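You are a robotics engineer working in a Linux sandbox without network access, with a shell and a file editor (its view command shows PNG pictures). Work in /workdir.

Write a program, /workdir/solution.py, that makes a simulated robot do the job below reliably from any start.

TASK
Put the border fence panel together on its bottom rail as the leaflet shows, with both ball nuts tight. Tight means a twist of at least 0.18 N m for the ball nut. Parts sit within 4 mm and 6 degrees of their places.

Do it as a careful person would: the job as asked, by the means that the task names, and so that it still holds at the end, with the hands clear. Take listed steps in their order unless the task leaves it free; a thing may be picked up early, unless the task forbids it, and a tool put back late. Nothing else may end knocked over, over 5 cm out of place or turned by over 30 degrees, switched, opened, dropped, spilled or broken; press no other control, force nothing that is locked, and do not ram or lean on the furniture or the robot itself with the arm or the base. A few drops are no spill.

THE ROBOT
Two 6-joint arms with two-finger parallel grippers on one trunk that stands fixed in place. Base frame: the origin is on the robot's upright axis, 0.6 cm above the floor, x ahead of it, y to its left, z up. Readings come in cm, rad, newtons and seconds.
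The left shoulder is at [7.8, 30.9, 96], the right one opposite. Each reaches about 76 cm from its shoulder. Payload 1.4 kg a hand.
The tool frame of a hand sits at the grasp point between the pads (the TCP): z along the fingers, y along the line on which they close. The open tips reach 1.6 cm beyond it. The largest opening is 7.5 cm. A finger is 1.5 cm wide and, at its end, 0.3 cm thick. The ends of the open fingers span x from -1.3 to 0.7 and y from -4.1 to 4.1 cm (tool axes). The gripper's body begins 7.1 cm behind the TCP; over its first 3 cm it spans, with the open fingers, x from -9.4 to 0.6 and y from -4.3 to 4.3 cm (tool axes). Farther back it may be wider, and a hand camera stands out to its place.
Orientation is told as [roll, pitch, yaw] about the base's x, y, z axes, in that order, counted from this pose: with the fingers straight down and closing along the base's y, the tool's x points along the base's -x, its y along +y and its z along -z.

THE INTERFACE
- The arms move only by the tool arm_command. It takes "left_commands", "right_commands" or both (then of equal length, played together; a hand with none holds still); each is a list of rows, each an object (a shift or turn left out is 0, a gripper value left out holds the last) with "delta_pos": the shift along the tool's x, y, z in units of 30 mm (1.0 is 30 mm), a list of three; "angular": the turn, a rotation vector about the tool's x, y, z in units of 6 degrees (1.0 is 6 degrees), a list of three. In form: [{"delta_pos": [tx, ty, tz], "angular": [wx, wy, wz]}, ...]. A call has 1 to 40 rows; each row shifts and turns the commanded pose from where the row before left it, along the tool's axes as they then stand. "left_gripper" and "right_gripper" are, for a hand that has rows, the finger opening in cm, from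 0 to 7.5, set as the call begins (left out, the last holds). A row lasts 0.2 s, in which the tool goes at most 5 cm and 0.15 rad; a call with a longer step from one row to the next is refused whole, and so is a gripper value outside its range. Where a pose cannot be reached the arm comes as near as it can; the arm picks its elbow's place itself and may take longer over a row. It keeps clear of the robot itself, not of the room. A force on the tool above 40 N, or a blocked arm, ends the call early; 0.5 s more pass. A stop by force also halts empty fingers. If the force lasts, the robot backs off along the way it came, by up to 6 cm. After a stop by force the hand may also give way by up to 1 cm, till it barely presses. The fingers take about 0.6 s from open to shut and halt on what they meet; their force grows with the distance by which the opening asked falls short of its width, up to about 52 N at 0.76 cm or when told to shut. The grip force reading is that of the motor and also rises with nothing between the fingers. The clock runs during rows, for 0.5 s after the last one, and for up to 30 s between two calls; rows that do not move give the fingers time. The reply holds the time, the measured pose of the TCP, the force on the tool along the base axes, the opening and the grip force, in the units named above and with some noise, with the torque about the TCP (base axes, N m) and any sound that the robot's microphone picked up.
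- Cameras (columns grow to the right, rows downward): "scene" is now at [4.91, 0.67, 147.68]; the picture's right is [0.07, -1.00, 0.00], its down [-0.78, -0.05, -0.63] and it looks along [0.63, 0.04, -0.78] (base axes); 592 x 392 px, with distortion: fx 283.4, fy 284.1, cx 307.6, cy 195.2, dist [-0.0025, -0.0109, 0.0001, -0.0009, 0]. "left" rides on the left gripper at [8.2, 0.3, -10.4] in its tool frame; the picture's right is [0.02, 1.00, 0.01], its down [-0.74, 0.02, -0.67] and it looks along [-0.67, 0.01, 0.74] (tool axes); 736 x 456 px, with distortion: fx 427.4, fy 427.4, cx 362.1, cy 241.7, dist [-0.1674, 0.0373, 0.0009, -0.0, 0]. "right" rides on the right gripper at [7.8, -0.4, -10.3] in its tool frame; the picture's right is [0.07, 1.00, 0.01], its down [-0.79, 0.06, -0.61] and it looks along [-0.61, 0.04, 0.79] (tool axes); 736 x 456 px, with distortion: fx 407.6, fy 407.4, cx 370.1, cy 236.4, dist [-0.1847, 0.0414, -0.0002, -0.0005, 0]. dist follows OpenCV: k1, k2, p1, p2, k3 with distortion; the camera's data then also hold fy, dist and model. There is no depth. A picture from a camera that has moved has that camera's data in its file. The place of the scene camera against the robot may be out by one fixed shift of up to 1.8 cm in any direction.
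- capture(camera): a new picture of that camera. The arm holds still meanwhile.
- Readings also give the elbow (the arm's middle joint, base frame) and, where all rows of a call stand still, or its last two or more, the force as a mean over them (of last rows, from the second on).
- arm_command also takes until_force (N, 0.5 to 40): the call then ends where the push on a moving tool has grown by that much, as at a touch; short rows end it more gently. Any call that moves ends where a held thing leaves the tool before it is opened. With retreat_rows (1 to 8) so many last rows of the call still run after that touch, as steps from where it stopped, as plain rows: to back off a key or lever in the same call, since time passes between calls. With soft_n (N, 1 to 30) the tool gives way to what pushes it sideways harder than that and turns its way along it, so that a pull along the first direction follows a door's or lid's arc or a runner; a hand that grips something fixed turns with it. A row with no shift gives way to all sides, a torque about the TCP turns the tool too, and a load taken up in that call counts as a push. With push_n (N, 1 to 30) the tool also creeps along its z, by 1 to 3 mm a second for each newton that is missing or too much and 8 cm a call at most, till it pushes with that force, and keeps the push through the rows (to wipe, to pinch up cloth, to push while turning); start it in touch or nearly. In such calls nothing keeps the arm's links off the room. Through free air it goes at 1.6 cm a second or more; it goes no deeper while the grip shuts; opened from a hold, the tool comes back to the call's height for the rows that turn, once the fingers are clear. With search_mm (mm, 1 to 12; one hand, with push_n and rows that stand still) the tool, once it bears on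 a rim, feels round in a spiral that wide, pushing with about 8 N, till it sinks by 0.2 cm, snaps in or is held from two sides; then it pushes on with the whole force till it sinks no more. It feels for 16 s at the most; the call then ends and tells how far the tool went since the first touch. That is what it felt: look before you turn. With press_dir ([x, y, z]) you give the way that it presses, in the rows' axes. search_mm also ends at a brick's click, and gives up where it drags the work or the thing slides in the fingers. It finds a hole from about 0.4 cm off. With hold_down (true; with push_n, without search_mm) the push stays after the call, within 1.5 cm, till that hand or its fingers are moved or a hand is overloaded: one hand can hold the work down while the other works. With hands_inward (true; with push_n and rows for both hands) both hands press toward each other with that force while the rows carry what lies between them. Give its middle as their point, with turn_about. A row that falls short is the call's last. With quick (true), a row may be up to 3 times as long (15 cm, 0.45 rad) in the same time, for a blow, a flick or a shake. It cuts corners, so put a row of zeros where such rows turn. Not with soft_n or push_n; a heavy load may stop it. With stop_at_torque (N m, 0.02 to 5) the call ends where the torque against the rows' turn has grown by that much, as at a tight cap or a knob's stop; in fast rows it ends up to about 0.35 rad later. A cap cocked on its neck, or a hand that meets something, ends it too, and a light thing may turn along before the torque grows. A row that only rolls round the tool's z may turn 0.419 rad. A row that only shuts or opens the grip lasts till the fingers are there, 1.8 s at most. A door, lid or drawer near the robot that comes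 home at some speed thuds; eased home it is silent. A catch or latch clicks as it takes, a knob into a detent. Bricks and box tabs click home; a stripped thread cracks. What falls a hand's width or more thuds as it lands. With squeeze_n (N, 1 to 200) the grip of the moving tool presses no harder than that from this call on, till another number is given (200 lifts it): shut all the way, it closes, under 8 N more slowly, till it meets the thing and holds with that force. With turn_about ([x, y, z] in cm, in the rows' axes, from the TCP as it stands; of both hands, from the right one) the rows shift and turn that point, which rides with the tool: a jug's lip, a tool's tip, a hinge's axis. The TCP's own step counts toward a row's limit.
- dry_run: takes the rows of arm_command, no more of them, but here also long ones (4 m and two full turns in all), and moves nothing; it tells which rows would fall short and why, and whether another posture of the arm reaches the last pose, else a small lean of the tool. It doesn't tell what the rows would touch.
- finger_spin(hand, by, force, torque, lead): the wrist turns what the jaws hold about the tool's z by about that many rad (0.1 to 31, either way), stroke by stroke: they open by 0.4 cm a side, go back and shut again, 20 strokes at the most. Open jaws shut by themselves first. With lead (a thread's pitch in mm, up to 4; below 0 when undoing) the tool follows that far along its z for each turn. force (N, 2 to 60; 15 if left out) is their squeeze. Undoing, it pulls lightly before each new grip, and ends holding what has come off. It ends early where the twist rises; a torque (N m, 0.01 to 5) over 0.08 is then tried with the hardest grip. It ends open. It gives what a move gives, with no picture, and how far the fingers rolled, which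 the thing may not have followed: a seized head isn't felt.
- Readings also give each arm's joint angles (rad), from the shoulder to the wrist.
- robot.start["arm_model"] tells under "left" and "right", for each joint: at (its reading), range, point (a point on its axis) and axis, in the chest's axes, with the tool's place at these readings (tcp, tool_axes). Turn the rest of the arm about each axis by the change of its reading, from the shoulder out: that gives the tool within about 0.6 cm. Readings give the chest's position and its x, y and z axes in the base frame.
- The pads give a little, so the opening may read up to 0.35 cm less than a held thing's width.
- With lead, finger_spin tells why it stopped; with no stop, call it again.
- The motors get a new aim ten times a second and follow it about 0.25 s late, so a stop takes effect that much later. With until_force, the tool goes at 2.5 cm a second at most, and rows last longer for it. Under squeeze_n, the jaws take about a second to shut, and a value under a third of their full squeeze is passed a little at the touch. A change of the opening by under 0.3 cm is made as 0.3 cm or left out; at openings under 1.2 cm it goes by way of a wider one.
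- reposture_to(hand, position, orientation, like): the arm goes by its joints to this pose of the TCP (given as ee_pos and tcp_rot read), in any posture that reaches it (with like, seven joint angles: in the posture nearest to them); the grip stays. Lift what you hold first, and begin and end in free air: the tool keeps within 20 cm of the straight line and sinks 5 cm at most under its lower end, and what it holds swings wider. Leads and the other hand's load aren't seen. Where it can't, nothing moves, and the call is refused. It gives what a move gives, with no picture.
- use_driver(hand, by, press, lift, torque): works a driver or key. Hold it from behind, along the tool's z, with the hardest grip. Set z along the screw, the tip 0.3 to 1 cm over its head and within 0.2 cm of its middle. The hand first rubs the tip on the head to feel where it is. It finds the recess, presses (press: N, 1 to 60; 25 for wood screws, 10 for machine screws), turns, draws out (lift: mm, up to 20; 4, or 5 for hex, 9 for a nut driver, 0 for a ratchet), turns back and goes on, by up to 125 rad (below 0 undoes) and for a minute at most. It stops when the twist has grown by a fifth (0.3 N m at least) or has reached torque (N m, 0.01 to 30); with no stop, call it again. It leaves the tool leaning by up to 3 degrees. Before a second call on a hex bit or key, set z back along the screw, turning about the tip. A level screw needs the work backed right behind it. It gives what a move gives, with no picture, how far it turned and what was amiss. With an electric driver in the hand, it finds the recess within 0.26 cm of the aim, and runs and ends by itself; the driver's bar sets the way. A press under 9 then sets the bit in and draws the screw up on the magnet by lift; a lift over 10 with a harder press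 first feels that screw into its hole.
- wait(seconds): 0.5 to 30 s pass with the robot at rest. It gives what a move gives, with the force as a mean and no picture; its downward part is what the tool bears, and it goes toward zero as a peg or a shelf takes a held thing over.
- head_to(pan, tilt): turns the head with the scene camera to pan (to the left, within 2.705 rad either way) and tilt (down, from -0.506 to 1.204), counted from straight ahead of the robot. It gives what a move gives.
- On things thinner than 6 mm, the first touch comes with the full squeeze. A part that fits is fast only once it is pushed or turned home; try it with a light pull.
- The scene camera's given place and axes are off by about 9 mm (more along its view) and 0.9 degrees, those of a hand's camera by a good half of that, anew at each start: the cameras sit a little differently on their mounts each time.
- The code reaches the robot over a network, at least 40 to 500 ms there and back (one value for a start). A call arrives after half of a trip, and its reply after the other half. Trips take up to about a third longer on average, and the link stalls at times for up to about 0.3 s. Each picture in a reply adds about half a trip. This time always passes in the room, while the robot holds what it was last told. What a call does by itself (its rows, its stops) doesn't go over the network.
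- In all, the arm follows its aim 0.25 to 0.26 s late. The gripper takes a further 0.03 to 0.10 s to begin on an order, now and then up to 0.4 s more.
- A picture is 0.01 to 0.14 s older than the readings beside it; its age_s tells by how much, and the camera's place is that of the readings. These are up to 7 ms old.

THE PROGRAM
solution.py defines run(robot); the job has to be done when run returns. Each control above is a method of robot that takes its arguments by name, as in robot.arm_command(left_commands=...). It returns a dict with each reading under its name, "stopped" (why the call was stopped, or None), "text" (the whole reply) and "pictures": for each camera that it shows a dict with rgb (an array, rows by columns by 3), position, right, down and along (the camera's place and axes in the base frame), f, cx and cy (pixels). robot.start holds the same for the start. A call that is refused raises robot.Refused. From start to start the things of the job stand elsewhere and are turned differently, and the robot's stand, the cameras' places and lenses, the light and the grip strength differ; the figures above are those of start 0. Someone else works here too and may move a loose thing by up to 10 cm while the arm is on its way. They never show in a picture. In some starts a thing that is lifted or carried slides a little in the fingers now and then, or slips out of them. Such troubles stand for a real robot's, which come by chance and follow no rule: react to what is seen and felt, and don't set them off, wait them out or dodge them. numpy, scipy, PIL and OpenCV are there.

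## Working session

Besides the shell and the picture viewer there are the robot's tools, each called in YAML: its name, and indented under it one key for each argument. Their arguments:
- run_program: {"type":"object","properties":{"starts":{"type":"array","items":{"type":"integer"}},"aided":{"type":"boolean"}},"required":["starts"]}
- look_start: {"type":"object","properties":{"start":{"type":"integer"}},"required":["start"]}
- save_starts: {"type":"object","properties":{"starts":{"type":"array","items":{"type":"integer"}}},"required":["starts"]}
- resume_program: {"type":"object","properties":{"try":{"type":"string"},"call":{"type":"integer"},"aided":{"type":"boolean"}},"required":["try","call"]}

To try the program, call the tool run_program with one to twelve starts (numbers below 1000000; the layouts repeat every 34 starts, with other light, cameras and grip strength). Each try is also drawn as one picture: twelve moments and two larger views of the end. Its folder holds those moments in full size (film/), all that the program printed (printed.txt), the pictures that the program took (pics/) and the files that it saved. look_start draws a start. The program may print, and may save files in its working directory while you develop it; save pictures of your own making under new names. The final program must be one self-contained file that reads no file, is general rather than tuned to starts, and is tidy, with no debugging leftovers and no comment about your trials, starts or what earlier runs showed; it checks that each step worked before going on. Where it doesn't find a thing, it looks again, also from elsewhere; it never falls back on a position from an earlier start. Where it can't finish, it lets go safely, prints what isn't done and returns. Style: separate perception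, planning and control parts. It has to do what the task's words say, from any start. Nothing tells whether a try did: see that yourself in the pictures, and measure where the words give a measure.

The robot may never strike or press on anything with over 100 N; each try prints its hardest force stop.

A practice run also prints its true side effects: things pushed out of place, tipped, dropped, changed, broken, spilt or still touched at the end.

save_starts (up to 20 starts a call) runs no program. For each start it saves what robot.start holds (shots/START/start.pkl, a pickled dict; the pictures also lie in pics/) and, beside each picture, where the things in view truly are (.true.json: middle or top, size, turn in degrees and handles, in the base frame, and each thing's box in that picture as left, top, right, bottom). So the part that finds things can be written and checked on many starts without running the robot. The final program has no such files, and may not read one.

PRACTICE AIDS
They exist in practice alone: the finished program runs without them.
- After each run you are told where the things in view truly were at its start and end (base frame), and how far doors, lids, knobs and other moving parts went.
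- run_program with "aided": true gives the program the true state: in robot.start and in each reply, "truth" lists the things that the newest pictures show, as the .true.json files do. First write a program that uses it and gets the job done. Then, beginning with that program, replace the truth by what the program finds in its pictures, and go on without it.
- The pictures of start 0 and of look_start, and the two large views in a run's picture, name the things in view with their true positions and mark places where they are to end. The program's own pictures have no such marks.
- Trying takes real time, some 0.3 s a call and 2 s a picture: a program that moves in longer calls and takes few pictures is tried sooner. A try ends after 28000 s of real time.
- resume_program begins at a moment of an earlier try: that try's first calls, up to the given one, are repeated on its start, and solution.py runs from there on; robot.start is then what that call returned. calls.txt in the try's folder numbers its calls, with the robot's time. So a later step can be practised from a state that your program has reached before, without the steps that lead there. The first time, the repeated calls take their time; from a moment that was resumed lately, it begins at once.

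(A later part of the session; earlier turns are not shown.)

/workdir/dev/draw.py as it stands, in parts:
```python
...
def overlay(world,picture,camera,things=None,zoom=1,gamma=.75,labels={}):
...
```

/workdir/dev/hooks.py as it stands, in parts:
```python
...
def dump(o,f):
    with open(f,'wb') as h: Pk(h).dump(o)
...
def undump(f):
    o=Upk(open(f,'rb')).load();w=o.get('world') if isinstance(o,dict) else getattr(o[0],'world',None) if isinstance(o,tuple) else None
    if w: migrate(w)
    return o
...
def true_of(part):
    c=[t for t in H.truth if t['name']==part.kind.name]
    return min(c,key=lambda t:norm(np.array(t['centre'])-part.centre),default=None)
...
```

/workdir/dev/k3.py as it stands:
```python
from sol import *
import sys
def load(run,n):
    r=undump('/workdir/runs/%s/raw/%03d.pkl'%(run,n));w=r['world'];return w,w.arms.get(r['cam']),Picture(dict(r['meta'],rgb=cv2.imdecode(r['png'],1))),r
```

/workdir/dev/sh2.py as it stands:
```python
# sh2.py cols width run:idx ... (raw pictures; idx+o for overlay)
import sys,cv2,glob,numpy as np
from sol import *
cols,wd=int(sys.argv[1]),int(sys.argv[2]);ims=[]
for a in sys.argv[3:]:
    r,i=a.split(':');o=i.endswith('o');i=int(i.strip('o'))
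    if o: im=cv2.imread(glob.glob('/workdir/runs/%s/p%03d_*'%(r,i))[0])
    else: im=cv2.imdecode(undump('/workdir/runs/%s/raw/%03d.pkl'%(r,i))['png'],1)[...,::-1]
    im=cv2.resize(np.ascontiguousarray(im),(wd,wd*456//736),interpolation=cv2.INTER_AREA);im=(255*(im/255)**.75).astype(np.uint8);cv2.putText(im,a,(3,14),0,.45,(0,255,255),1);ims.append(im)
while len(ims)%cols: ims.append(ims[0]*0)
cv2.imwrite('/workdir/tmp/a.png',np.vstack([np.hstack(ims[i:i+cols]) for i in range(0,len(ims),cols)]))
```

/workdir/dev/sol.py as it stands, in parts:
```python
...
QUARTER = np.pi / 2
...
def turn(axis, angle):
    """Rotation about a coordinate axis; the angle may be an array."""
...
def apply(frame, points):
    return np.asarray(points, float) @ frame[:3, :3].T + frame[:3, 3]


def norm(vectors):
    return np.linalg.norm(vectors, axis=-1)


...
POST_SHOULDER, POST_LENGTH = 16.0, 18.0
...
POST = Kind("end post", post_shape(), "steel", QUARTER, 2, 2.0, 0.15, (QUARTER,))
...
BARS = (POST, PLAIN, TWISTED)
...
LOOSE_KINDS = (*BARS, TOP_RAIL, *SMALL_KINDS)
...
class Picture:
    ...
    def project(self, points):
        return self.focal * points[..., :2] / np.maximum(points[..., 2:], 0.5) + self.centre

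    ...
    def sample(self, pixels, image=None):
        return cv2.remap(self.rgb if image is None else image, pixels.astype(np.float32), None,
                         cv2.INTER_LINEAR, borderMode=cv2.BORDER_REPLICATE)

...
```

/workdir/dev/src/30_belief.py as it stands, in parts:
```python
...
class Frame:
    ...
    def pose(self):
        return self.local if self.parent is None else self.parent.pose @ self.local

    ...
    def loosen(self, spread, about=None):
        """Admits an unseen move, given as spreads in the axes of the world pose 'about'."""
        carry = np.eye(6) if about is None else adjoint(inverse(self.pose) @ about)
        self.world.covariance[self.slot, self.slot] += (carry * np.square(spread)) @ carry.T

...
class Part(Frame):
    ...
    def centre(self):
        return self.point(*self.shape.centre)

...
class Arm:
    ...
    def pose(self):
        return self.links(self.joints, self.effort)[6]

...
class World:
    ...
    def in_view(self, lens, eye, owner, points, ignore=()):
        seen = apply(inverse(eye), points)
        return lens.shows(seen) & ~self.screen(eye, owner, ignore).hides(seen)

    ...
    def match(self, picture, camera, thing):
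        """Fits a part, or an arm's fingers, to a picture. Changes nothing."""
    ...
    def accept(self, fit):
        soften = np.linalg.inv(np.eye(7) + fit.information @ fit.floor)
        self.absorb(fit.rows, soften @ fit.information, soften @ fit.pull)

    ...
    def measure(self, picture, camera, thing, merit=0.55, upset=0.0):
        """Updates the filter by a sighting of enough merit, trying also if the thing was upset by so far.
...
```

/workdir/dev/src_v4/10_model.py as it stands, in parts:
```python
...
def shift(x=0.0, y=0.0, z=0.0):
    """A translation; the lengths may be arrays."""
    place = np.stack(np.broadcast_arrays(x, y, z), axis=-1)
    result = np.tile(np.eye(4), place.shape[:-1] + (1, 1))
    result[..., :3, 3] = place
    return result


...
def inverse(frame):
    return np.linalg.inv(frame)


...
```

```bash
cd /workdir/dev; sed -n '/^def emphasis/,$p' src/20_outline.py; python3 sh2.py 2 736 042_start21:57o 042_start21:58o 042_start21:59o 042_start21:60o; ./R 042_start21 291 330 "" 200 | grep -v settle | cut -c1-165 | head -20
```

```text
def emphasis(normals):
    """Weights for outline points by which the few at the ends of a slender thing count for more."""
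    leverage = (normals @ np.linalg.inv(normals.T @ normals + np.eye(2)) * normals).sum(axis=1)
    weights = 1 / len(normals) + 0.3 * leverage
    return weights / weights.sum()


class Screen:
    """What may stand between a camera and the thing it looks at, in the camera's axes."""

    def __init__(self, solids=(), spheres=None):
        self.solids = [(inverse(frame), slabs, margin) for frame, slabs, margin in solids]
        self.spheres = np.zeros((0, 4)) if spheres is None else spheres

    def hides(self, points):
        hidden = np.zeros(len(points), bool)
        for to_local, slabs, margin in self.solids:
            enter, leave = slab_crossings(to_local[:3, 3], apply(to_local, points), slabs, margin)
            hidden |= ((enter < leave) & (enter < 1) & (leave > 0)).any(axis=1)
        centres, radii = self.spheres[:, :3], self.spheres[:, 3]
        along = np.clip(points @ centres.T / (norm(points) ** 2)[:, None], 0, 1)
        return hidden | (norm(along[..., None] * points[:, None] - centres) < radii).any(axis=1)


@dataclass
class Fit:
    """A fitted outline: evidence on [twist, log size] in information form, and its quality."""
    change: np.ndarray
    information: np.ndarray
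    pull: np.ndarray
    support: float
    surprise: float
    shown: float
    rows: np.ndarray = None
    floor: np.ndarray = None

    @property
    def merit(self):
        return self.support - 0.004 * self.surprise


class OutlineFitter:
    """Finds a shape in a picture near a predicted pose, within that pose's covariance."""

    def __init__(self, picture, shape, frame, size, covariance, screen):
        self.picture, self.shape, self.frame, self.size, self.screen = picture, shape, frame, size, screen
        spread, axes = np.linalg.eigh(covariance)
        self.root = axes * np.sqrt(np.maximum(spread, 1e-14))
        self.spacing, self.shown = 4.0, 0.0

    def placed(self, change):
        return self.frame @ from_twist(change), self.size * np.exp(change[6])

    def outline(self, change):
        """Visible outline points in the shape's own axes, and their picture normals."""
        shape, (frame, size) = self.shape, self.placed(change)
        eye = inverse(frame)[:3, 3] / size
        facing = np.einsum("eij,ej->ei", shape.normals, unit(eye - shape.ends[:, 0]))
        edges = np.flatnonzero(np.where(shape.is_rim, facing[:, 0] > 0.25, facing.prod(axis=1) < 0))
        ends = self.picture.project(apply(frame, shape.ends[edges] * size))
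        lengths = np.minimum(norm(ends[:, 1] - ends[:, 0]), 900) * np.where(shape.is_rim[edges], 1.5, 1) + 1e-6
        self.spacing = np.clip(lengths.sum() / 90, 1.2, 4.0)
        marks = np.r_[0, np.cumsum(lengths)]
        stations = np.arange(self.spacing / 2, marks[-1], self.spacing)
        index = np.searchsorted(marks, stations) - 1
        edges, length = edges[index], lengths[index]
        share = 0.5 + ((stations - marks[index]) / length - 0.5) * np.where(length > 6, 1 - 3 / length, 1)
        start, run = shape.ends[edges, 0], shape.ends[edges, 1] - shape.ends[edges, 0]
        points = start + share[:, None] * run
        rim = shape.is_rim[edges]
        outward = np.where(rim[:, None], shape.normals[edges, 1], shape.normals[edges].sum(axis=1))
        plane = unit(np.cross(run, start - eye))
        plane *= np.sign((plane * outward).sum(axis=1))[:, None]
        beside = points + plane * (1.5 * norm(points - eye) / self.picture.focal)[:, None]
        enter, leave = slab_crossings(eye, beside, shape.slabs)
        crossed = (enter < leave) & (np.arange(len(shape.slabs)) != shape.owner[edges, None])
        keep = ~(crossed & ((enter < 1) | ~(rim[:, None] | shape.is_motley))).any(axis=1)
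        seen = apply(frame, points * size)
        whole = keep.sum()
        keep &= self.picture.shows(seen)
        keep[keep] = ~self.screen.hides(seen[keep])
        self.shown = keep.sum() / max(whole, 1)
        return points[keep], unit((plane[keep] @ frame[:3, :3].T)[:, :2])

    def flow(self, change, points):
        """Pixels of the points, and how they move with the whitened unknowns."""
        frame, size = self.placed(change)
        points = points * size
        seen = apply(frame, points)
        lens = np.zeros((len(points), 2, 3))
        lens[:, 0, 0] = lens[:, 1, 1] = 1
        lens[:, :, 2] = -seen[:, :2] / seen[:, 2:]
        slide = (lens * (self.picture.focal / seen[:, 2, None, None])) @ frame[:3, :3]
        rates = np.concatenate([slide, np.cross(points[:, None], slide), slide @ points[..., None]], axis=2)
        return self.picture.project(seen), rates @ self.root

    def coarse_guesses(self, points, normals):
        """Random search over the covariance, on edge maps that get sharper each round."""
        some = np.searchsorted(np.cumsum(emphasis(normals)), np.linspace(0.005, 0.995, min(90, len(points))))
        normals = normals[some]
        pixels, rates = self.flow(np.zeros(7), points[some])
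        _, spread, ways = np.linalg.svd(np.einsum("ni,nik->nk", normals, rates), full_matrices=False)
        spread /= np.sqrt(len(some))
        if spread[0] < 0.8:
            return [np.zeros(7)]
        margin = 4 * norm(rates).max() + 8
        limit = np.array(self.picture.valid.shape[::-1])
        low = np.clip(pixels.min(axis=0) - margin, 0, limit - 8).astype(int)
        high = np.clip(pixels.max(axis=0) + margin, low + 8, limit).astype(int)
        maps = np.pad(self.picture.edge_maps(low, high), ((0, 0), (1, 1), (1, 1)))
        direction = np.round(np.arctan2(normals[:, 1], normals[:, 0]) / np.pi * EDGE_DIRECTIONS).astype(int)
        flat_rates = rates.reshape(-1, 7).T.astype(np.float32)

        def cells(blur):
            return np.prod(np.maximum(1, 3.5 * spread / (blur + 0.7)))

        blur = next((b for b in (0, 1, 2, 3, 4, 6) if cells(b) < 5000), 8)
        random = np.random.default_rng(0)
        guesses = random.normal(0, 1.3, (int(np.clip(4 * cells(blur), 200, 30000)), 7)) * (spread > 0.3 * blur + 0.2)
        while True:
            wide = np.array([cv2.dilate(m, np.ones((2 * blur + 1,) * 2)) for m in maps])
            moved = ((guesses @ ways).astype(np.float32) @ flat_rates).reshape(len(guesses), -1, 2)
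            spots = (moved + (pixels - low + 1.5).astype(np.float32)).astype(np.int32)
            merit = wide[direction % EDGE_DIRECTIONS, spots[..., 1].clip(0, wide.shape[1] - 1),
                         spots[..., 0].clip(0, wide.shape[2] - 1)].mean(axis=1) - 0.003 * norm(guesses) ** 2
            guesses = guesses[np.argsort(-merit)[:100]]
            if blur == 0:
                break
            stir = np.minimum(0.5 * (blur + 0.5) / (spread + 1e-9), 0.7) * (spread > 0.2)
            guesses = np.r_[guesses, np.repeat(guesses, 25, axis=0) + random.normal(0, 1, (2500, 7)) * stir]
            blur //= 2
        distinct = []
        for guess in guesses:
            if all(norm((guess - other) * spread) > 2.5 for other in distinct):
                distinct.append(guess)
        return [guess @ ways for guess in distinct[:3]]

    def refine(self, whitened):
        """Robust Gauss-Newton steps on the distances between outline and picture edges."""
        unknowns = np.r_[whitened, 0]
        for step, reach in enumerate((4, 3, 2.5, 2, 2)):
            change = self.root @ unknowns[:7]
            if step in (0, 2):
                points, normals = self.outline(change)
                if len(points) < 12:
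                    return None
            pixels, rates = self.flow(change, points)
            rates = np.c_[np.einsum("ni,nik->nk", normals, rates), np.full(len(points), OUTLINE_BIAS)]
            distance, trust = self.picture.find_edges(pixels, normals, reach)
            target = distance + rates @ unknowns
            for _ in range(4):
                miss = target - rates @ unknowns
                weight = trust / (1 + (miss / (0.4 * reach)) ** 2) ** 2 * self.spacing / (4 * EDGE_NOISE ** 2)
                information, pull = (rates.T * weight) @ rates, (rates.T * weight) @ target
                unknowns = np.linalg.solve(information + np.eye(8), pull)
        support = emphasis(normals) @ (trust * np.exp(-0.5 * ((target - rates @ unknowns) / 0.7) ** 4))
        via_bias = information[:7, 7] / (information[7, 7] + 1)
        information, pull = information[:7, :7] - np.outer(via_bias, information[7, :7]), pull[:7] - via_bias * pull[7]
        unroot = np.linalg.inv(self.root)
        return Fit(self.root @ unknowns[:7], unroot.T @ information @ unroot, unroot.T @ pull,
                   support, unknowns @ unknowns, self.shown)

    def promise(self):
        """The information on the twist that a picture from here would give."""
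        points, normals = self.outline(np.zeros(7))
        if len(points) < 25:
            return np.zeros((6, 6))
        rates = np.einsum("ni,nik->nk", normals, self.flow(np.zeros(7), points)[1]) @ np.linalg.inv(self.root)
        rates = (rates - rates.mean(axis=0))[:, :6]
        return rates.T @ rates * self.spacing / (8 * EDGE_NOISE ** 2)

    def fit(self):
        """The best fit, or None where too little of the shape is in view."""
        points, normals = self.outline(np.zeros(7))
        if len(points) < 20:
            return None
        fits = [self.refine(guess) for guess in self.coarse_guesses(points, normals)]
        return max(filter(None, fits), key=lambda fit: fit.merit, default=None)
[293 532] doubt 0.07930911206138669 true [-8.71 -0.27 13.7 ] yaw 0 tilt 0 | believed [-8.68 -0.25 15.44] yaw 0.1 lean 0.2
[293 532] pic 70 right d0.05/0.26 bo:0.95/0 sh:0.76/2 pl:0.78/4 sh:0.86/8 sh:0.95/1 nu:0.94/1 sh:0.86/12
[294 534]    depth [0.14 0.13 0.12] [  1.63  -0.83  15.32 -20.04   3.48   3.11]
[295 540]    depth [-0.05 -0.1   0.08] [  3.83   3.44  32.13   2.93 -15.44   3.33]
[298 542] pic 71 left d0.02/0.27 pl:0.87/0 tw:0.94/3 pl:0.88/3
[301 544] pic 72 right d0.10/0.28 bo:0.95/1 sh:0.74/1 pl:0.75/4 sh:0.85/6 sh:0.80/3
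[304 552] doubt 0.07678926618111491 true [-8.75 -0.58 14.2 ] yaw 0 tilt 0 | believed [-8.58 -0.66 15.53] yaw -0.5 lean 0.6
[304 552] pic 73 right d0.10/0.14 bo:0.93/4 sh:0.75/0 pl:0.80/5 pu:0.91/3 sh:0.98/6 sh:0.98/7 fi:0.94/2 nu:0.92/2 sh:0.83/6
[308 556]    depth [-0.01 -0.11 -0.28] [ -1.44 -11.01  18.12 -17.3    7.17  -4.98]
[309 562]    depth [-0.18 -0.03 -0.31] [ 2.3  -0.56 26.75  7.23 -8.24  1.21]
[312 564] pic 74 left d0.07/0.28 pl:0.85/0 tw:0.92/2 pl:0.88/3
[315 571] pic 75 right d0.09/0.25 bo:0.92/1 sh:0.81/3 pl:0.78/0 sh:0.98/5
[318 577] doubt 0.029586032425155916 true [-9.01 -0.83 14.6 ] yaw 0 tilt 0 | believed [-9.05 -0.83 15.95] yaw -0.2 lean 0.6
[318 577] pic 76 right d0.07/0.17 bo:0.99/1 sh:0.54/3 pl:0.80/2 sh:0.76/8 sh:0.76/1 fi:0.96/1 sh:0.85/3
[321 580]    depth [-0.04 -0.07 -0.29] [ -1.26  -8.84  15.34 -16.83   4.73  -2.48]
[322 586]    depth [-0.06  0.06 -0.32] [  1.28   1.57  21.95  11.36 -12.35   5.65]
[325 588] pic 77 left d0.01/0.26 pl:0.83/3 tw:0.95/2 pl:0.89/2
[328 594] pic 78 right d0.10/0.26 bo:0.94/0 sh:0.67/2 pl:0.81/7 sh:0.86/11 fi:0.90/4 sh:0.80/1
```

View /workdir/tmp/a.png

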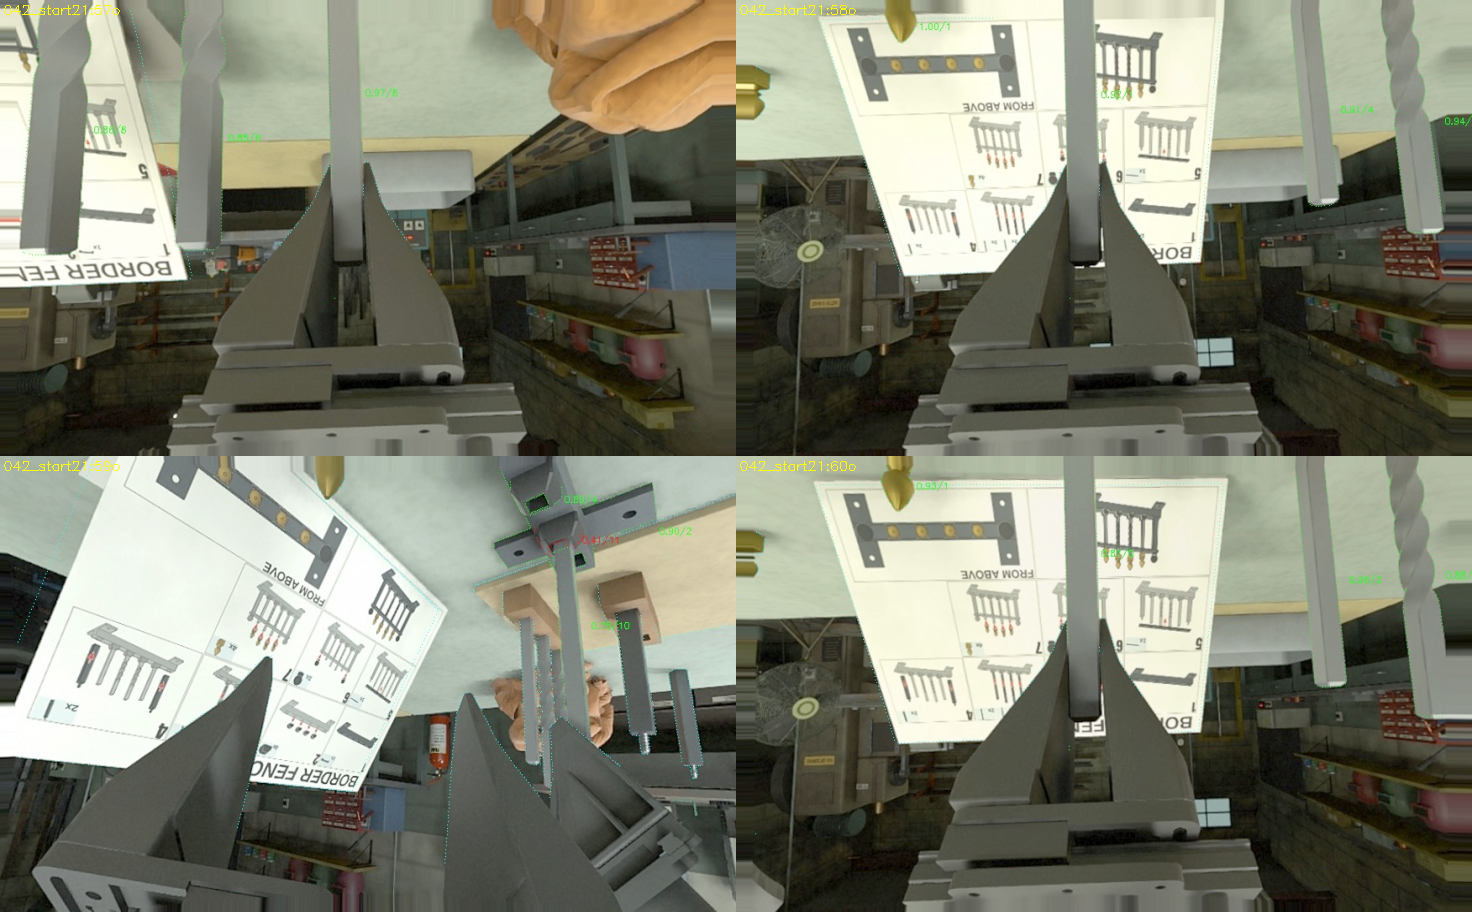

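```bash
cd /workdir/dev; grep -n -E "^(PLAIN|TWISTED|POST|FINIAL|NUT|SHOE|TOP_RAIL) =|def bar_|def picket|def hand_shape|PICKET" -A2 src/10_model.py | cut -c1-170 | head -60; export OMP_NUM_THREADS=1; python3 - <<'E'
from k3 import *
ims=[]
for n in (57,58):
  for s in (0,1,2,2.5):
    w,a,p,r=load('042_start21',n);t=w.load;t.local=inverse(a.pose)@shift(z=-s)@t.pose;t.loosen([.05,.05,.3,0,0,0])
    f=w.match(p,a.camera,t);print(n,s,round(f.merit,2),round(f.shown,2),f.change)
    w.accept(f);im=overlay(w,p,a.camera,zoom=3,labels=H.labels);ims.append(im[400:1150,870:1230])
cv2.imwrite('/workdir/tmp/a.png',cv2.resize(np.hstack(ims),None,fx=.55,fy=.55,interpolation=cv2.INTER_AREA))
E
```

```text
269:PICKET_PLACES, POST_PLACES = (-8.4, -2.8, 2.8, 8.4), (-14.0, 14.0)
270-SHOE_HEIGHT = 1.7
271-PLAIN_LENGTH, TWISTED_LENGTH = 19.5, 21.5
--
279:RACK_POSTS, RACK_PICKETS = (-4.0, 4.0), (-8.7, -2.9, 2.9, 8.7)
280-
281-
--
284:    for x in PICKET_PLACES:
285-        shape.hole(RAIL_TOP, 0.65, x=x)
286-    for x in POST_PLACES:
--
296:        for x in PICKET_PLACES:
297-            shape.hole(z, 0.72, facing, x=x)
298-        for x in POST_PLACES:
--
308:def picket_shape(length, twist=None):
309-    """A square bar; between the two heights of a twist it makes one whole turn."""
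310-    foot, head = [(0, 0.42), (0.18, 0.6)], [(length - 0.18, 0.6), (length, 0.42)]
--
359:    for x in RACK_PICKETS:
360-        shape.solid([(RACK_TOP, 0.6), (RACK_FLOOR + PLAIN_LENGTH, 0.6)], foot=False, head=False, x=x, y=RACK_DEPTH)
361-    return shape
--
394:SHOE = Kind("picket shoe", shoe_shape(), "iron", QUARTER, 4, 2.8, 0.05, (QUARTER, np.pi))
395:PLAIN = Kind("plain picket", picket_shape(PLAIN_LENGTH), "steel", QUARTER, 2, 1.2, 0.22, (QUARTER,))
396:TWISTED = Kind("twisted picket", picket_shape(TWISTED_LENGTH, (6.1, 15.45)), "steel", QUARTER, 2, 1.2, 0.24, (QUARTER,))
397:POST = Kind("end post", post_shape(), "steel", QUARTER, 2, 2.0, 0.15, (QUARTER,))
398:TOP_RAIL = Kind("punched top rail", top_rail_shape(), "steel", np.pi, 1, 2.5, 0.4)
399:NUT = Kind("ball nut", nut_shape(), "iron", 15 * DEG, 2, 2 * BALL_RADIUS, 0.12, (79 * DEG, 45 * DEG))
400:FINIAL = Kind("bud finial", finial_shape(), "brass", QUARTER, 4, 2.0, 0.07, (88.5 * DEG,))
401-RACK = Kind("bar rack", loaded_rack_shape(), "wood", 2 * np.pi)
402-BOARD = Kind("board", board_shape(), "wood", 2 * np.pi)
--
418:def hand_shape(opening):
419-    """The fingers, whose ends have an outline, and the body behind them."""
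420-    shape = Shape()
57 0 0.94 0.29 [ 0.11 -0.87 -0.03 -0.05 -0.    0.04  0.  ]
57 1 0.8 0.32 [ 0.11 -0.87 -0.71 -0.05 -0.    0.05 -0.  ]
57 2 0.94 0.31 [ 0.12 -0.79 -0.52 -0.05 -0.    0.05 -0.  ]
57 2.5 0.94 0.31 [ 0.12 -0.78 -0.03 -0.05 -0.    0.05  0.  ]
58 0 0.89 0.29 [-0.03 -0.13 -0.   -0.01  0.    0.03  0.  ]
58 1 0.9 0.32 [-0.04 -0.17 -0.01 -0.01  0.    0.03  0.  ]
58 2 0.9 0.32 [-0.04 -0.06 -0.73 -0.    0.    0.04 -0.  ]
58 2.5 0.93 0.32 [-0.03 -0.04 -0.24 -0.    0.    0.04 -0.  ]
```

View /workdir/tmp/a.png

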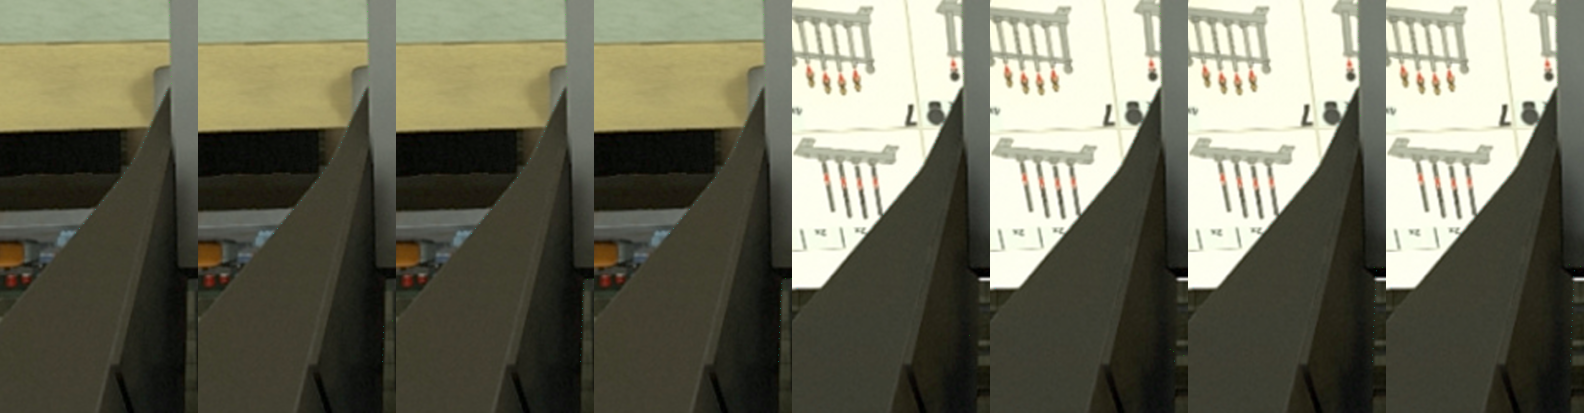

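```bash
cd /workdir/dev; sed -n '/^class Picture/,/^def /p' src/20_outline.py; sed -n '/^def post_shape/,/^def nut/p' src/10_model.py; sed -n 265,280p src/10_model.py; ls /workdir/runs | tail -32 | tr '\n' ' '; du -sh /workdir/runs; df -h /workdir | tail -1
```

```text
class Picture:
    """A camera picture with its lens distortion taken out."""
    _maps = {}

    def __init__(self, shot):
        rows, columns = shot["rgb"].shape[:2]
        border = np.array((70, 30) if abs(shot["dist"][0]) > 0.05 else (0, 0))
        self.focal = shot["f"]
        axes = Rotation.from_matrix(np.array([shot["right"], shot["down"], shot["along"]]).T).as_matrix()
        self.told_pose = pose(axes, shot["position"])
        self.centre = border + (shot["cx"], shot["cy"])
        key = (shot["f"], shot["cx"], shot["cy"])
        if key not in self._maps:
            lens = np.array([[shot["f"], 0, shot["cx"]], [0, shot["fy"], shot["cy"]], [0, 0, 1]])
            ideal = np.array([[self.focal, 0, self.centre[0]], [0, self.focal, self.centre[1]], [0, 0, 1]])
            size = (int(columns + 2 * border[0]), int(rows + 2 * border[1]))
            u, v = cv2.initUndistortRectifyMap(lens, np.array(shot["dist"], float), None, ideal, size, cv2.CV_32FC1)
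            self._maps[key] = u, v, (u > 3) & (u < columns - 4) & (v > 3) & (v < rows - 4)
        u, v, self.valid = self._maps[key]
        self.rgb = cv2.remap(np.asarray(shot["rgb"], np.float32), u, v, cv2.INTER_CUBIC,
                             borderMode=cv2.BORDER_REPLICATE).clip(0, 255)

    def project(self, points):
        return self.focal * points[..., :2] / np.maximum(points[..., 2:], 0.5) + self.centre

    def ray(self, pixels):
        plane = (np.asarray(pixels, float) - self.centre) / self.focal
        return unit(np.concatenate([plane, np.ones_like(plane[..., :1])], axis=-1))

    def shows(self, points):
        column, row = np.round(self.project(points)).astype(int).T
        rows, columns = self.valid.shape
        inside = (points[:, 2] > 2) & (row > 2) & (row < rows - 3) & (column > 2) & (column < columns - 3)
        return inside & self.valid[row * inside, column * inside]

    def sample(self, pixels, image=None):
        return cv2.remap(self.rgb if image is None else image, pixels.astype(np.float32), None,
                         cv2.INTER_LINEAR, borderMode=cv2.BORDER_REPLICATE)

    def edge_maps(self, low, high):
        """For a window, how clearly an edge of each direction runs through each pixel."""
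        patch = cv2.GaussianBlur(self.rgb[low[1]:high[1], low[0]:high[0]], (0, 0), 1.1)
        dx, dy = cv2.Sobel(patch, -1, 1, 0) / 8, cv2.Sobel(patch, -1, 0, 1) / 8
        xx, yy, xy = (dx * dx).mean(axis=2), (dy * dy).mean(axis=2), (dx * dy).mean(axis=2)
        strength = np.sqrt(xx + yy)
        ridge = strength / (cv2.dilate(strength, np.ones((3, 3))) + 1e-3)
        strength = ridge ** 2 * np.maximum(strength - 0.5, 0) / (strength + 1.5)
        doubled = np.arctan2(2 * xy, xx - yy)
        angles = np.arange(EDGE_DIRECTIONS, dtype=np.float32) * np.float32(2 * np.pi / EDGE_DIRECTIONS)
        return strength * np.maximum(np.cos(doubled - angles[:, None, None]), 0) ** 2

    def find_edges(self, pixels, normals, reach):
        """Distance along each normal to the likeliest edge, and whether there is one."""
        steps = np.arange(-reach - 1.5, reach + 1.6, 0.5)
        line = pixels[:, None] + normals[:, None] * steps[:, None]
        tangents = normals[:, None, ::-1] * (-1, 1)
        profile = sum(self.sample(line + offset * tangents) for offset in (-1.5, -0.5, 0.5, 1.5)) / 4
        light = (profile / 100) ** 2.2
        slope = light[:, 4:] + light[:, 3:-1] - light[:, 1:-3] - light[:, :-4]
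        size = norm(slope)
        contrast = norm(profile[:, 5:-1] - profile[:, 1:-5]) / np.sqrt(3)
        peak = (size[:, 1:-1] >= size[:, 2:]) & (size[:, 1:-1] > size[:, :-2]) & (contrast > 2.5)
        steps = steps[3:-3]
        darker_inside = np.where(slope[:, 1:-1].sum(axis=2) > 0, 1, 0.7)
        merit = peak * darker_inside * contrast / (contrast + 12) * np.exp(-0.5 * (steps / reach) ** 2)
        best, each = merit.argmax(axis=1), np.arange(len(pixels))
        before, at, after = (size[each, best + k] for k in range(3))
        distance = steps[best] + 0.25 * (before - after) / np.minimum(before - 2 * at + after, -1e-9)
        found = peak[each, best]
        return np.where(found, distance, 0), found * np.clip((contrast[each, best] - 2) / 4, 0, 1)


def slab_crossings(origin, points, slabs, margin=0.0):
def post_shape():
    shape = Shape().solid([(0, 1.0), (POST_SHOULDER, 1.0)], bevel=0.13)
    stud = [(POST_SHOULDER, 0.38), (POST_LENGTH - 0.1, 0.38), (POST_LENGTH, 0.3)]
    return shape.solid(stud, foot=False, sides=16).finish()


def nut_shape():
        return self


RAIL_FEET, HOLE_FLOOR, RAIL_TOP = 0.8, 1.2, 3.6
PICKET_PLACES, POST_PLACES = (-8.4, -2.8, 2.8, 8.4), (-14.0, 14.0)
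SHOE_HEIGHT = 1.7
PLAIN_LENGTH, TWISTED_LENGTH = 19.5, 21.5
POST_SHOULDER, POST_LENGTH = 16.0, 18.0
TOP_RAIL_THICKNESS = 0.8
BALL_HEIGHT, BALL_RADIUS = 2.67, 1.6
THREAD_LEAD = 0.125 / (2 * np.pi)
SOCKET_DEPTH = 1.6
BOARD_THICKNESS = 0.9
RACK_FLOOR, RACK_TOP, RACK_DEPTH = 1.2, 3.9, 9.5
RACK_POSTS, RACK_PICKETS = (-4.0, 4.0), (-8.7, -2.9, 2.9, 8.7)

030_start12 031_start12 032_start12 033_start12 034_start12 035_start12 036_start0 036_start10 036_start13 036_start16 036_start2 036_start8 037_start10 038_start1 038_start14 038_start21 038_start3 038_start34 038_start42 038_start47 038_start50 039_start1 040_start47 041_start1 042_start11 042_start14 042_start17 042_start19 042_start20 042_start21 042_start34 042_start47 9.5G	/workdir/runs
/dev/vda        252G   12G   71G  14% /
```

```bash
cd /workdir/dev; cat > m2.py <<'E'
# collects pictures with a held bar: (run,n,own,true slide)
from k3 import *
import glob
out=[]
for d in sorted(glob.glob('/workdir/runs/03[68]_*')+glob.glob('/workdir/runs/04*')):
    run=d.split('/')[-1]
    for f in sorted(glob.glob(d+'/raw/*.pkl'))[20:140]:
        try: r=undump(f)
        except Exception as e: break
        w=r['world']
        if r['cam']=='scene' or not w.load: continue
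        H.truth=r['truth'];t,rl=true_of(w.load),true_of(w.rail);s=np.nan
        if t and norm(np.array(t['centre'])-w.load.centre)<4:
            ref=[(np.array(x['centre'])[2]-p.centre[2]) for p in w.parts if p is not w.load and p.kind in LOOSE_KINDS and (x:=true_of(p)) and norm(np.array(x['centre'])-p.centre)<2.5]
            if ref: s=w.load.centre[2]-t['centre'][2]+np.median(ref)
        out.append((run,int(f[-7:-4]),w.load.parent.name==r['cam'],w.load.kind.name,s))
pickle.dump(out,open('/workdir/tmp/held.pkl','wb'))
print(len(out),sum(np.isfinite(o[4]) for o in out))
print([(o[0][:3]+'_'+o[0][9:],o[1],o[3][:6],round(float(o[4]),1)) for o in out if abs(o[4])>.6])
E
OMP_NUM_THREADS=1 python3 m2.py
```

```text
802 705
[('036_13', 45, 'picket', 0.6), ('042_17', 122, 'punche', 0.6), ('042_21', 57, 'plain ', 2.7), ('042_21', 58, 'plain ', 2.6), ('042_21', 59, 'plain ', 2.6), ('042_21', 60, 'plain ', 2.3), ('042_21', 61, 'plain ', 2.2), ('042_21', 62, 'plain ', 2.2), ('042_21', 63, 'plain ', 2.3), ('042_21', 64, 'plain ', 2.3), ('042_21', 65, 'plain ', 2.3), ('042_21', 66, 'plain ', 2.2), ('042_21', 67, 'plain ', 2.2), ('042_21', 68, 'plain ', 2.2), ('042_21', 69, 'plain ', 2.2), ('042_21', 70, 'plain ', 2.2), ('042_21', 71, 'plain ', 1.8), ('042_21', 72, 'plain ', 1.8), ('042_21', 73, 'plain ', 1.5), ('042_21', 74, 'plain ', 1.4), ('042_21', 75, 'plain ', 1.4), ('042_21', 76, 'plain ', 1.4), ('042_21', 77, 'plain ', 1.4), ('042_21', 78, 'plain ', 1.4), ('042_21', 79, 'plain ', 1.3), ('042_34', 71, 'plain ', 0.7), ('042_34', 72, 'plain ', 0.9), ('042_34', 73, 'plain ', 0.7)]
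```

```bash
cd /workdir/dev; cat > m3.py <<'E'
from k3 import *
def end_offsets(w,picture,camera,bar):
    """For each end in view: how far up the bar it's seen from where it's thought to be."""
    length=POST_SHOULDER if bar.kind is POST else bar.shape.extent[Z]
    eye=apply(inverse(bar.pose),camera.pose[:3,3]);res=[]
    face=bar.pose@turn(Z,QUARTER*np.round(np.arctan2(eye[1],eye[0])/QUARTER))
    half=bar.kind.width/2
    for end,hs in ((0,np.arange(2,-4,-.05)),(length,length+np.arange(-4,1.5,.05))):
        pts=apply(face,shift(half,half*np.array([-.4,0,.4])[:,None],hs)[...,:3,3]*bar.size)
        shown=w.in_view(picture,camera.pose,camera.parent,pts.reshape(-1,3),[bar]).reshape(3,-1).all(axis=0)
        px=picture.project(apply(inverse(camera.pose),pts))
        prof=np.log(picture.sample(px)+15);k=int(np.clip(round(1.5/norm(px[1,1:]-px[1,:-1]).mean()),1,8))
        c=np.median(np.abs(prof[:,2*k:]-prof[:,:-2*k]).mean(axis=2),axis=0)
        ok=shown[2*k:]&shown[:-2*k];h=hs[k:-k]
        res.append((h-end,c,ok))
    return res
if __name__=='__main__':
  out=[]
  for run,n,own,kind,s in pickle.load(open('/workdir/tmp/held.pkl','rb')):
    if ALLK[kind] in BARS:
        w,a,p,r=load(run,n);t=w.load;w.measure(p,a.camera,w.rail,.62);f=w.measure(p,a.camera,t,.5,1)
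        if f: out.append((run,n,own,kind,s,f.merit,end_offsets(w,p,a.camera,t)))
  pickle.dump(out,open('/workdir/tmp/ends.pkl','wb'))
E
OMP_NUM_THREADS=1 python3 m3.py; cat > m4.py <<'E'
import pickle,numpy as np,sys
out=pickle.load(open('/workdir/tmp/ends.pkl','rb'));print(len(out))
for th in map(float,sys.argv[1:]):
  for e in (0,1):
   for own_ in (True,False):
    rows=[]
    for run,n,own,kind,s,m,res in out:
        h,c,ok=res[e];hit=np.flatnonzero((c>th)&ok)
        if own==own_ and len(hit) and hit[0]>=12 and ok[hit[0]-12:hit[0]+4].all(): rows.append((run[:3]+'_'+run[9:],n,kind[:2],round(float(s),1),round(float(-h[hit[0]]),1)))
    v=np.array([r[4] for r in rows])
    print(th,'foot top'.split()[e],'own' if own_ else 'helper',len(rows),np.percentile(v,[10,50,90]) if len(v) else '',[r for r in rows if abs(r[4])>.7 or abs(r[3])>.6].__repr__().replace("'",'').replace(', ',' ')[:900])
E
python3 m4.py .12
```

```text
bash: 11257 Killed                     OMP_NUM_THREADS=1 python3 m3.py
Traceback (most recent call last):
  File "/workdir/dev/m4.py", line 2, in <module>
    out=pickle.load(open('/workdir/tmp/ends.pkl','rb'));print(len(out))
                    ~~~~^^^^^^^^^^^^^^^^^^^^^^^^^^^^^^
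FileNotFoundError: [Errno 2] No such file or directory: '/workdir/tmp/ends.pkl'
```

```bash
cd /workdir/dev; sed -i 's/^    r=undump/    H.labels={};r=undump/' k3.py; OMP_NUM_THREADS=1 python3 m3.py; python3 m4.py .12
```

```text
339
0.12 foot own 25 [-0.4 -0.3 -0.1] []
0.12 foot helper 96 [-0.5  -0.3  -0.15] [(036_16 57 pl -0.1 -1.1) (036_16 58 pl -0.1 -1.2) (042_20 45 pl -0.1 -0.8) (042_21 79 pl 1.3 0.3) (042_34 73 pl 0.7 -0.1)]
0.12 top own 160 [0.1  0.9  2.82] [(036_0 57 pl -0.2 1.9) (036_0 64 tw -0.0 2.8) (036_0 77 en -0.0 0.9) (036_0 82 en 0.1 2.4) (036_0 83 en -0.0 2.8) (036_10 55 pl 0.1 3.4) (036_10 66 tw 0.1 1.8) (036_10 67 tw 0.1 2.0) (036_10 71 tw 0.0 2.6) (036_10 72 tw 0.1 2.8) (036_10 77 en 0.1 0.8) (036_10 78 en -0.0 1.2) (036_10 83 en 0.0 3.3) (036_16 81 en 0.0 1.9) (036_2 74 tw 0.1 3.4) (036_2 79 pl 0.1 2.3) (036_2 80 pl 0.1 1.7) (036_2 86 en 0.0 2.8) (036_2 87 en 0.1 2.7) (036_8 61 tw 0.1 2.2) (036_8 65 en 0.1 1.1) (036_8 66 en 0.1 0.9) (036_8 71 en 0.1 1.6) (036_8 72 en 0.0 1.5) (038_3 78 en 0.1 1.6) (038_34 52 pl 0.0 2.1) (038_34 64 tw -0.1 3.3) (038_34 81 en 0.0 2.4) (038_34 82 en 0.1 2.7) (038_42 64 tw -0.0 2.0) (038_42 70 en 0.0 0.9) (038_42 76 en -0.0 1.9) (038_47 113 pl 0.2 3.4) (038_50 44 pl 0.2 1.4) (038_50 60 tw 0.1 0.9) (038_50 61 tw 0.1 1.1) (038_50 71 en 0.1 1.6) (038_50 72 en 0.1 1.8) (042_11 56 pl -0.1 3.1) (042_11 
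0.12 top helper 0  []
```

```bash
cd /workdir/dev; cat > m4.py <<'E'
import pickle,numpy as np,sys
out=pickle.load(open('/workdir/tmp/ends.pkl','rb'));print(len(out))
for th in map(float,sys.argv[1:]):
   for own_ in (True,False):
    rows=[]
    for run,n,own,kind,s,m,res in out:
        h,c,ok=res[0];hit=np.argmax(np.r_[((c>th)|~ok)[:-1],True])
        if own==own_ and hit>0: rows.append((run[:3]+'_'+run[9:],n,kind[:2],round(float(s),1),round(float(-h[hit]),1)))
    v=np.array([r[4] for r in rows])
    print(th,'own' if own_ else 'helper',len(rows),sum(o[2]==own_ for o in out),np.percentile(v,[10,50,90]) if len(v) else '',[r for r in rows if r[4]>.2 or abs(r[3])>.6].__repr__().replace("'",'').replace(', ',' ')[:900])
E
python3 m4.py .06 .09;  python3 sh2.py 2 736 042_start34:70o 042_start34:71o 042_start34:73o 042_start34:74o;  ./R 042_start34 318 350 "" 200 | grep -v settle | cut -c1-165 | head -24
```

```text
339
0.06 own 35 229 [-1.5 -0.4 -0.2] []
0.06 helper 109 110 [-1.3 -0.4 -0.2] [(042_21 59 pl 2.6 -0.1) (042_21 61 pl 2.2 -1.4) (042_21 62 pl 2.2 -1.4) (042_21 64 pl 2.3 -1.7) (042_21 65 pl 2.3 -1.4) (042_21 67 pl 2.2 -1.5) (042_21 68 pl 2.2 -1.7) (042_21 70 pl 2.2 -0.3) (042_21 72 pl 1.8 0.7) (042_21 73 pl 1.5 0.1) (042_21 75 pl 1.4 0.1) (042_21 76 pl 1.4 0.4) (042_21 78 pl 1.4 -0.1) (042_21 79 pl 1.3 0.2) (042_34 73 pl 0.7 -0.1)]
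0.09 own 35 229 [-1.5 -0.4 -0.2] []
0.09 helper 110 110 [-0.7 -0.3 -0.1] [(042_21 59 pl 2.6 -0.1) (042_21 61 pl 2.2 -1.3) (042_21 62 pl 2.2 -1.3) (042_21 64 pl 2.3 -1.6) (042_21 65 pl 2.3 -1.1) (042_21 67 pl 2.2 -1.4) (042_21 68 pl 2.2 -1.1) (042_21 70 pl 2.2 0.1) (042_21 72 pl 1.8 0.7) (042_21 73 pl 1.5 0.2) (042_21 75 pl 1.4 0.2) (042_21 76 pl 1.4 0.8) (042_21 78 pl 1.4 -0.0) (042_21 79 pl 1.3 0.2) (042_34 73 pl 0.7 -0.1)]
[325 551] pic 71 left d0.04/0.16 pl:0.97/8 po:1.00/0 tw:0.83/1 pl:0.95/1 tw:0.90/4
[325 551] MOVE plain picket left [50.03 30.83 90.12] cost 0.1 hold [-0.   -0.7  14.14] tilt 45 open 2.3 -8.4
[329 558] pic 72 left d0.15/0.17 bo:1.00/2 pl:0.95/0 ba:0.93/2 pl:0.90/3
[332 565] doubt 0.03888806016727707 true [-8.35 -0.04 15.09] yaw 0 tilt 2 | believed [-8.32 -0.   15.28] yaw -0.6 lean 1.6
[332 565] pic 73 right d0.06/0.15 bo:1.00/1 sh:0.55/11 pl:0.89/9 sh:0.85/14 nu:0.92/3 !sh:0.60/10
[335 569]    depth [-0.16  0.12 -0.87] [  3.33 -16.11  10.82 -12.31 -11.43  11.33]
[338 572]    depth [-0.09 -0.02 -0.88] [ -1.7   12.77  16.36 -12.32 -11.55  10.78]
[344 580] PUT plain picket (-8.4, np.float64(1.64)) true [-8.35 -0.04 10.94] yaw 0 tilt 0 | believed [-8.37  0.15 11.45] yaw 3.5 lean 0.1
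[344 580] pic 74 left d0.04/0.28 bo:0.97/0 pl:0.88/2 ba:0.86/5 sh:1.00/6 pl:0.84/3 sh:0.96/11 sh:1.00/5
[347 583] SETBACK the plain picket does not sit right
[347 583] pic 75 right d0.10/0.17 bo:0.99/7 pl:0.78/13 pu:0.88/10 sh:0.98/13 sh:0.74/5
[348 583] MOVE plain picket right [49.63 -5.32 84.51] cost 0.1 hold [ 0.   -0.26 14.19] tilt 40 open 2.8 -8.4
```

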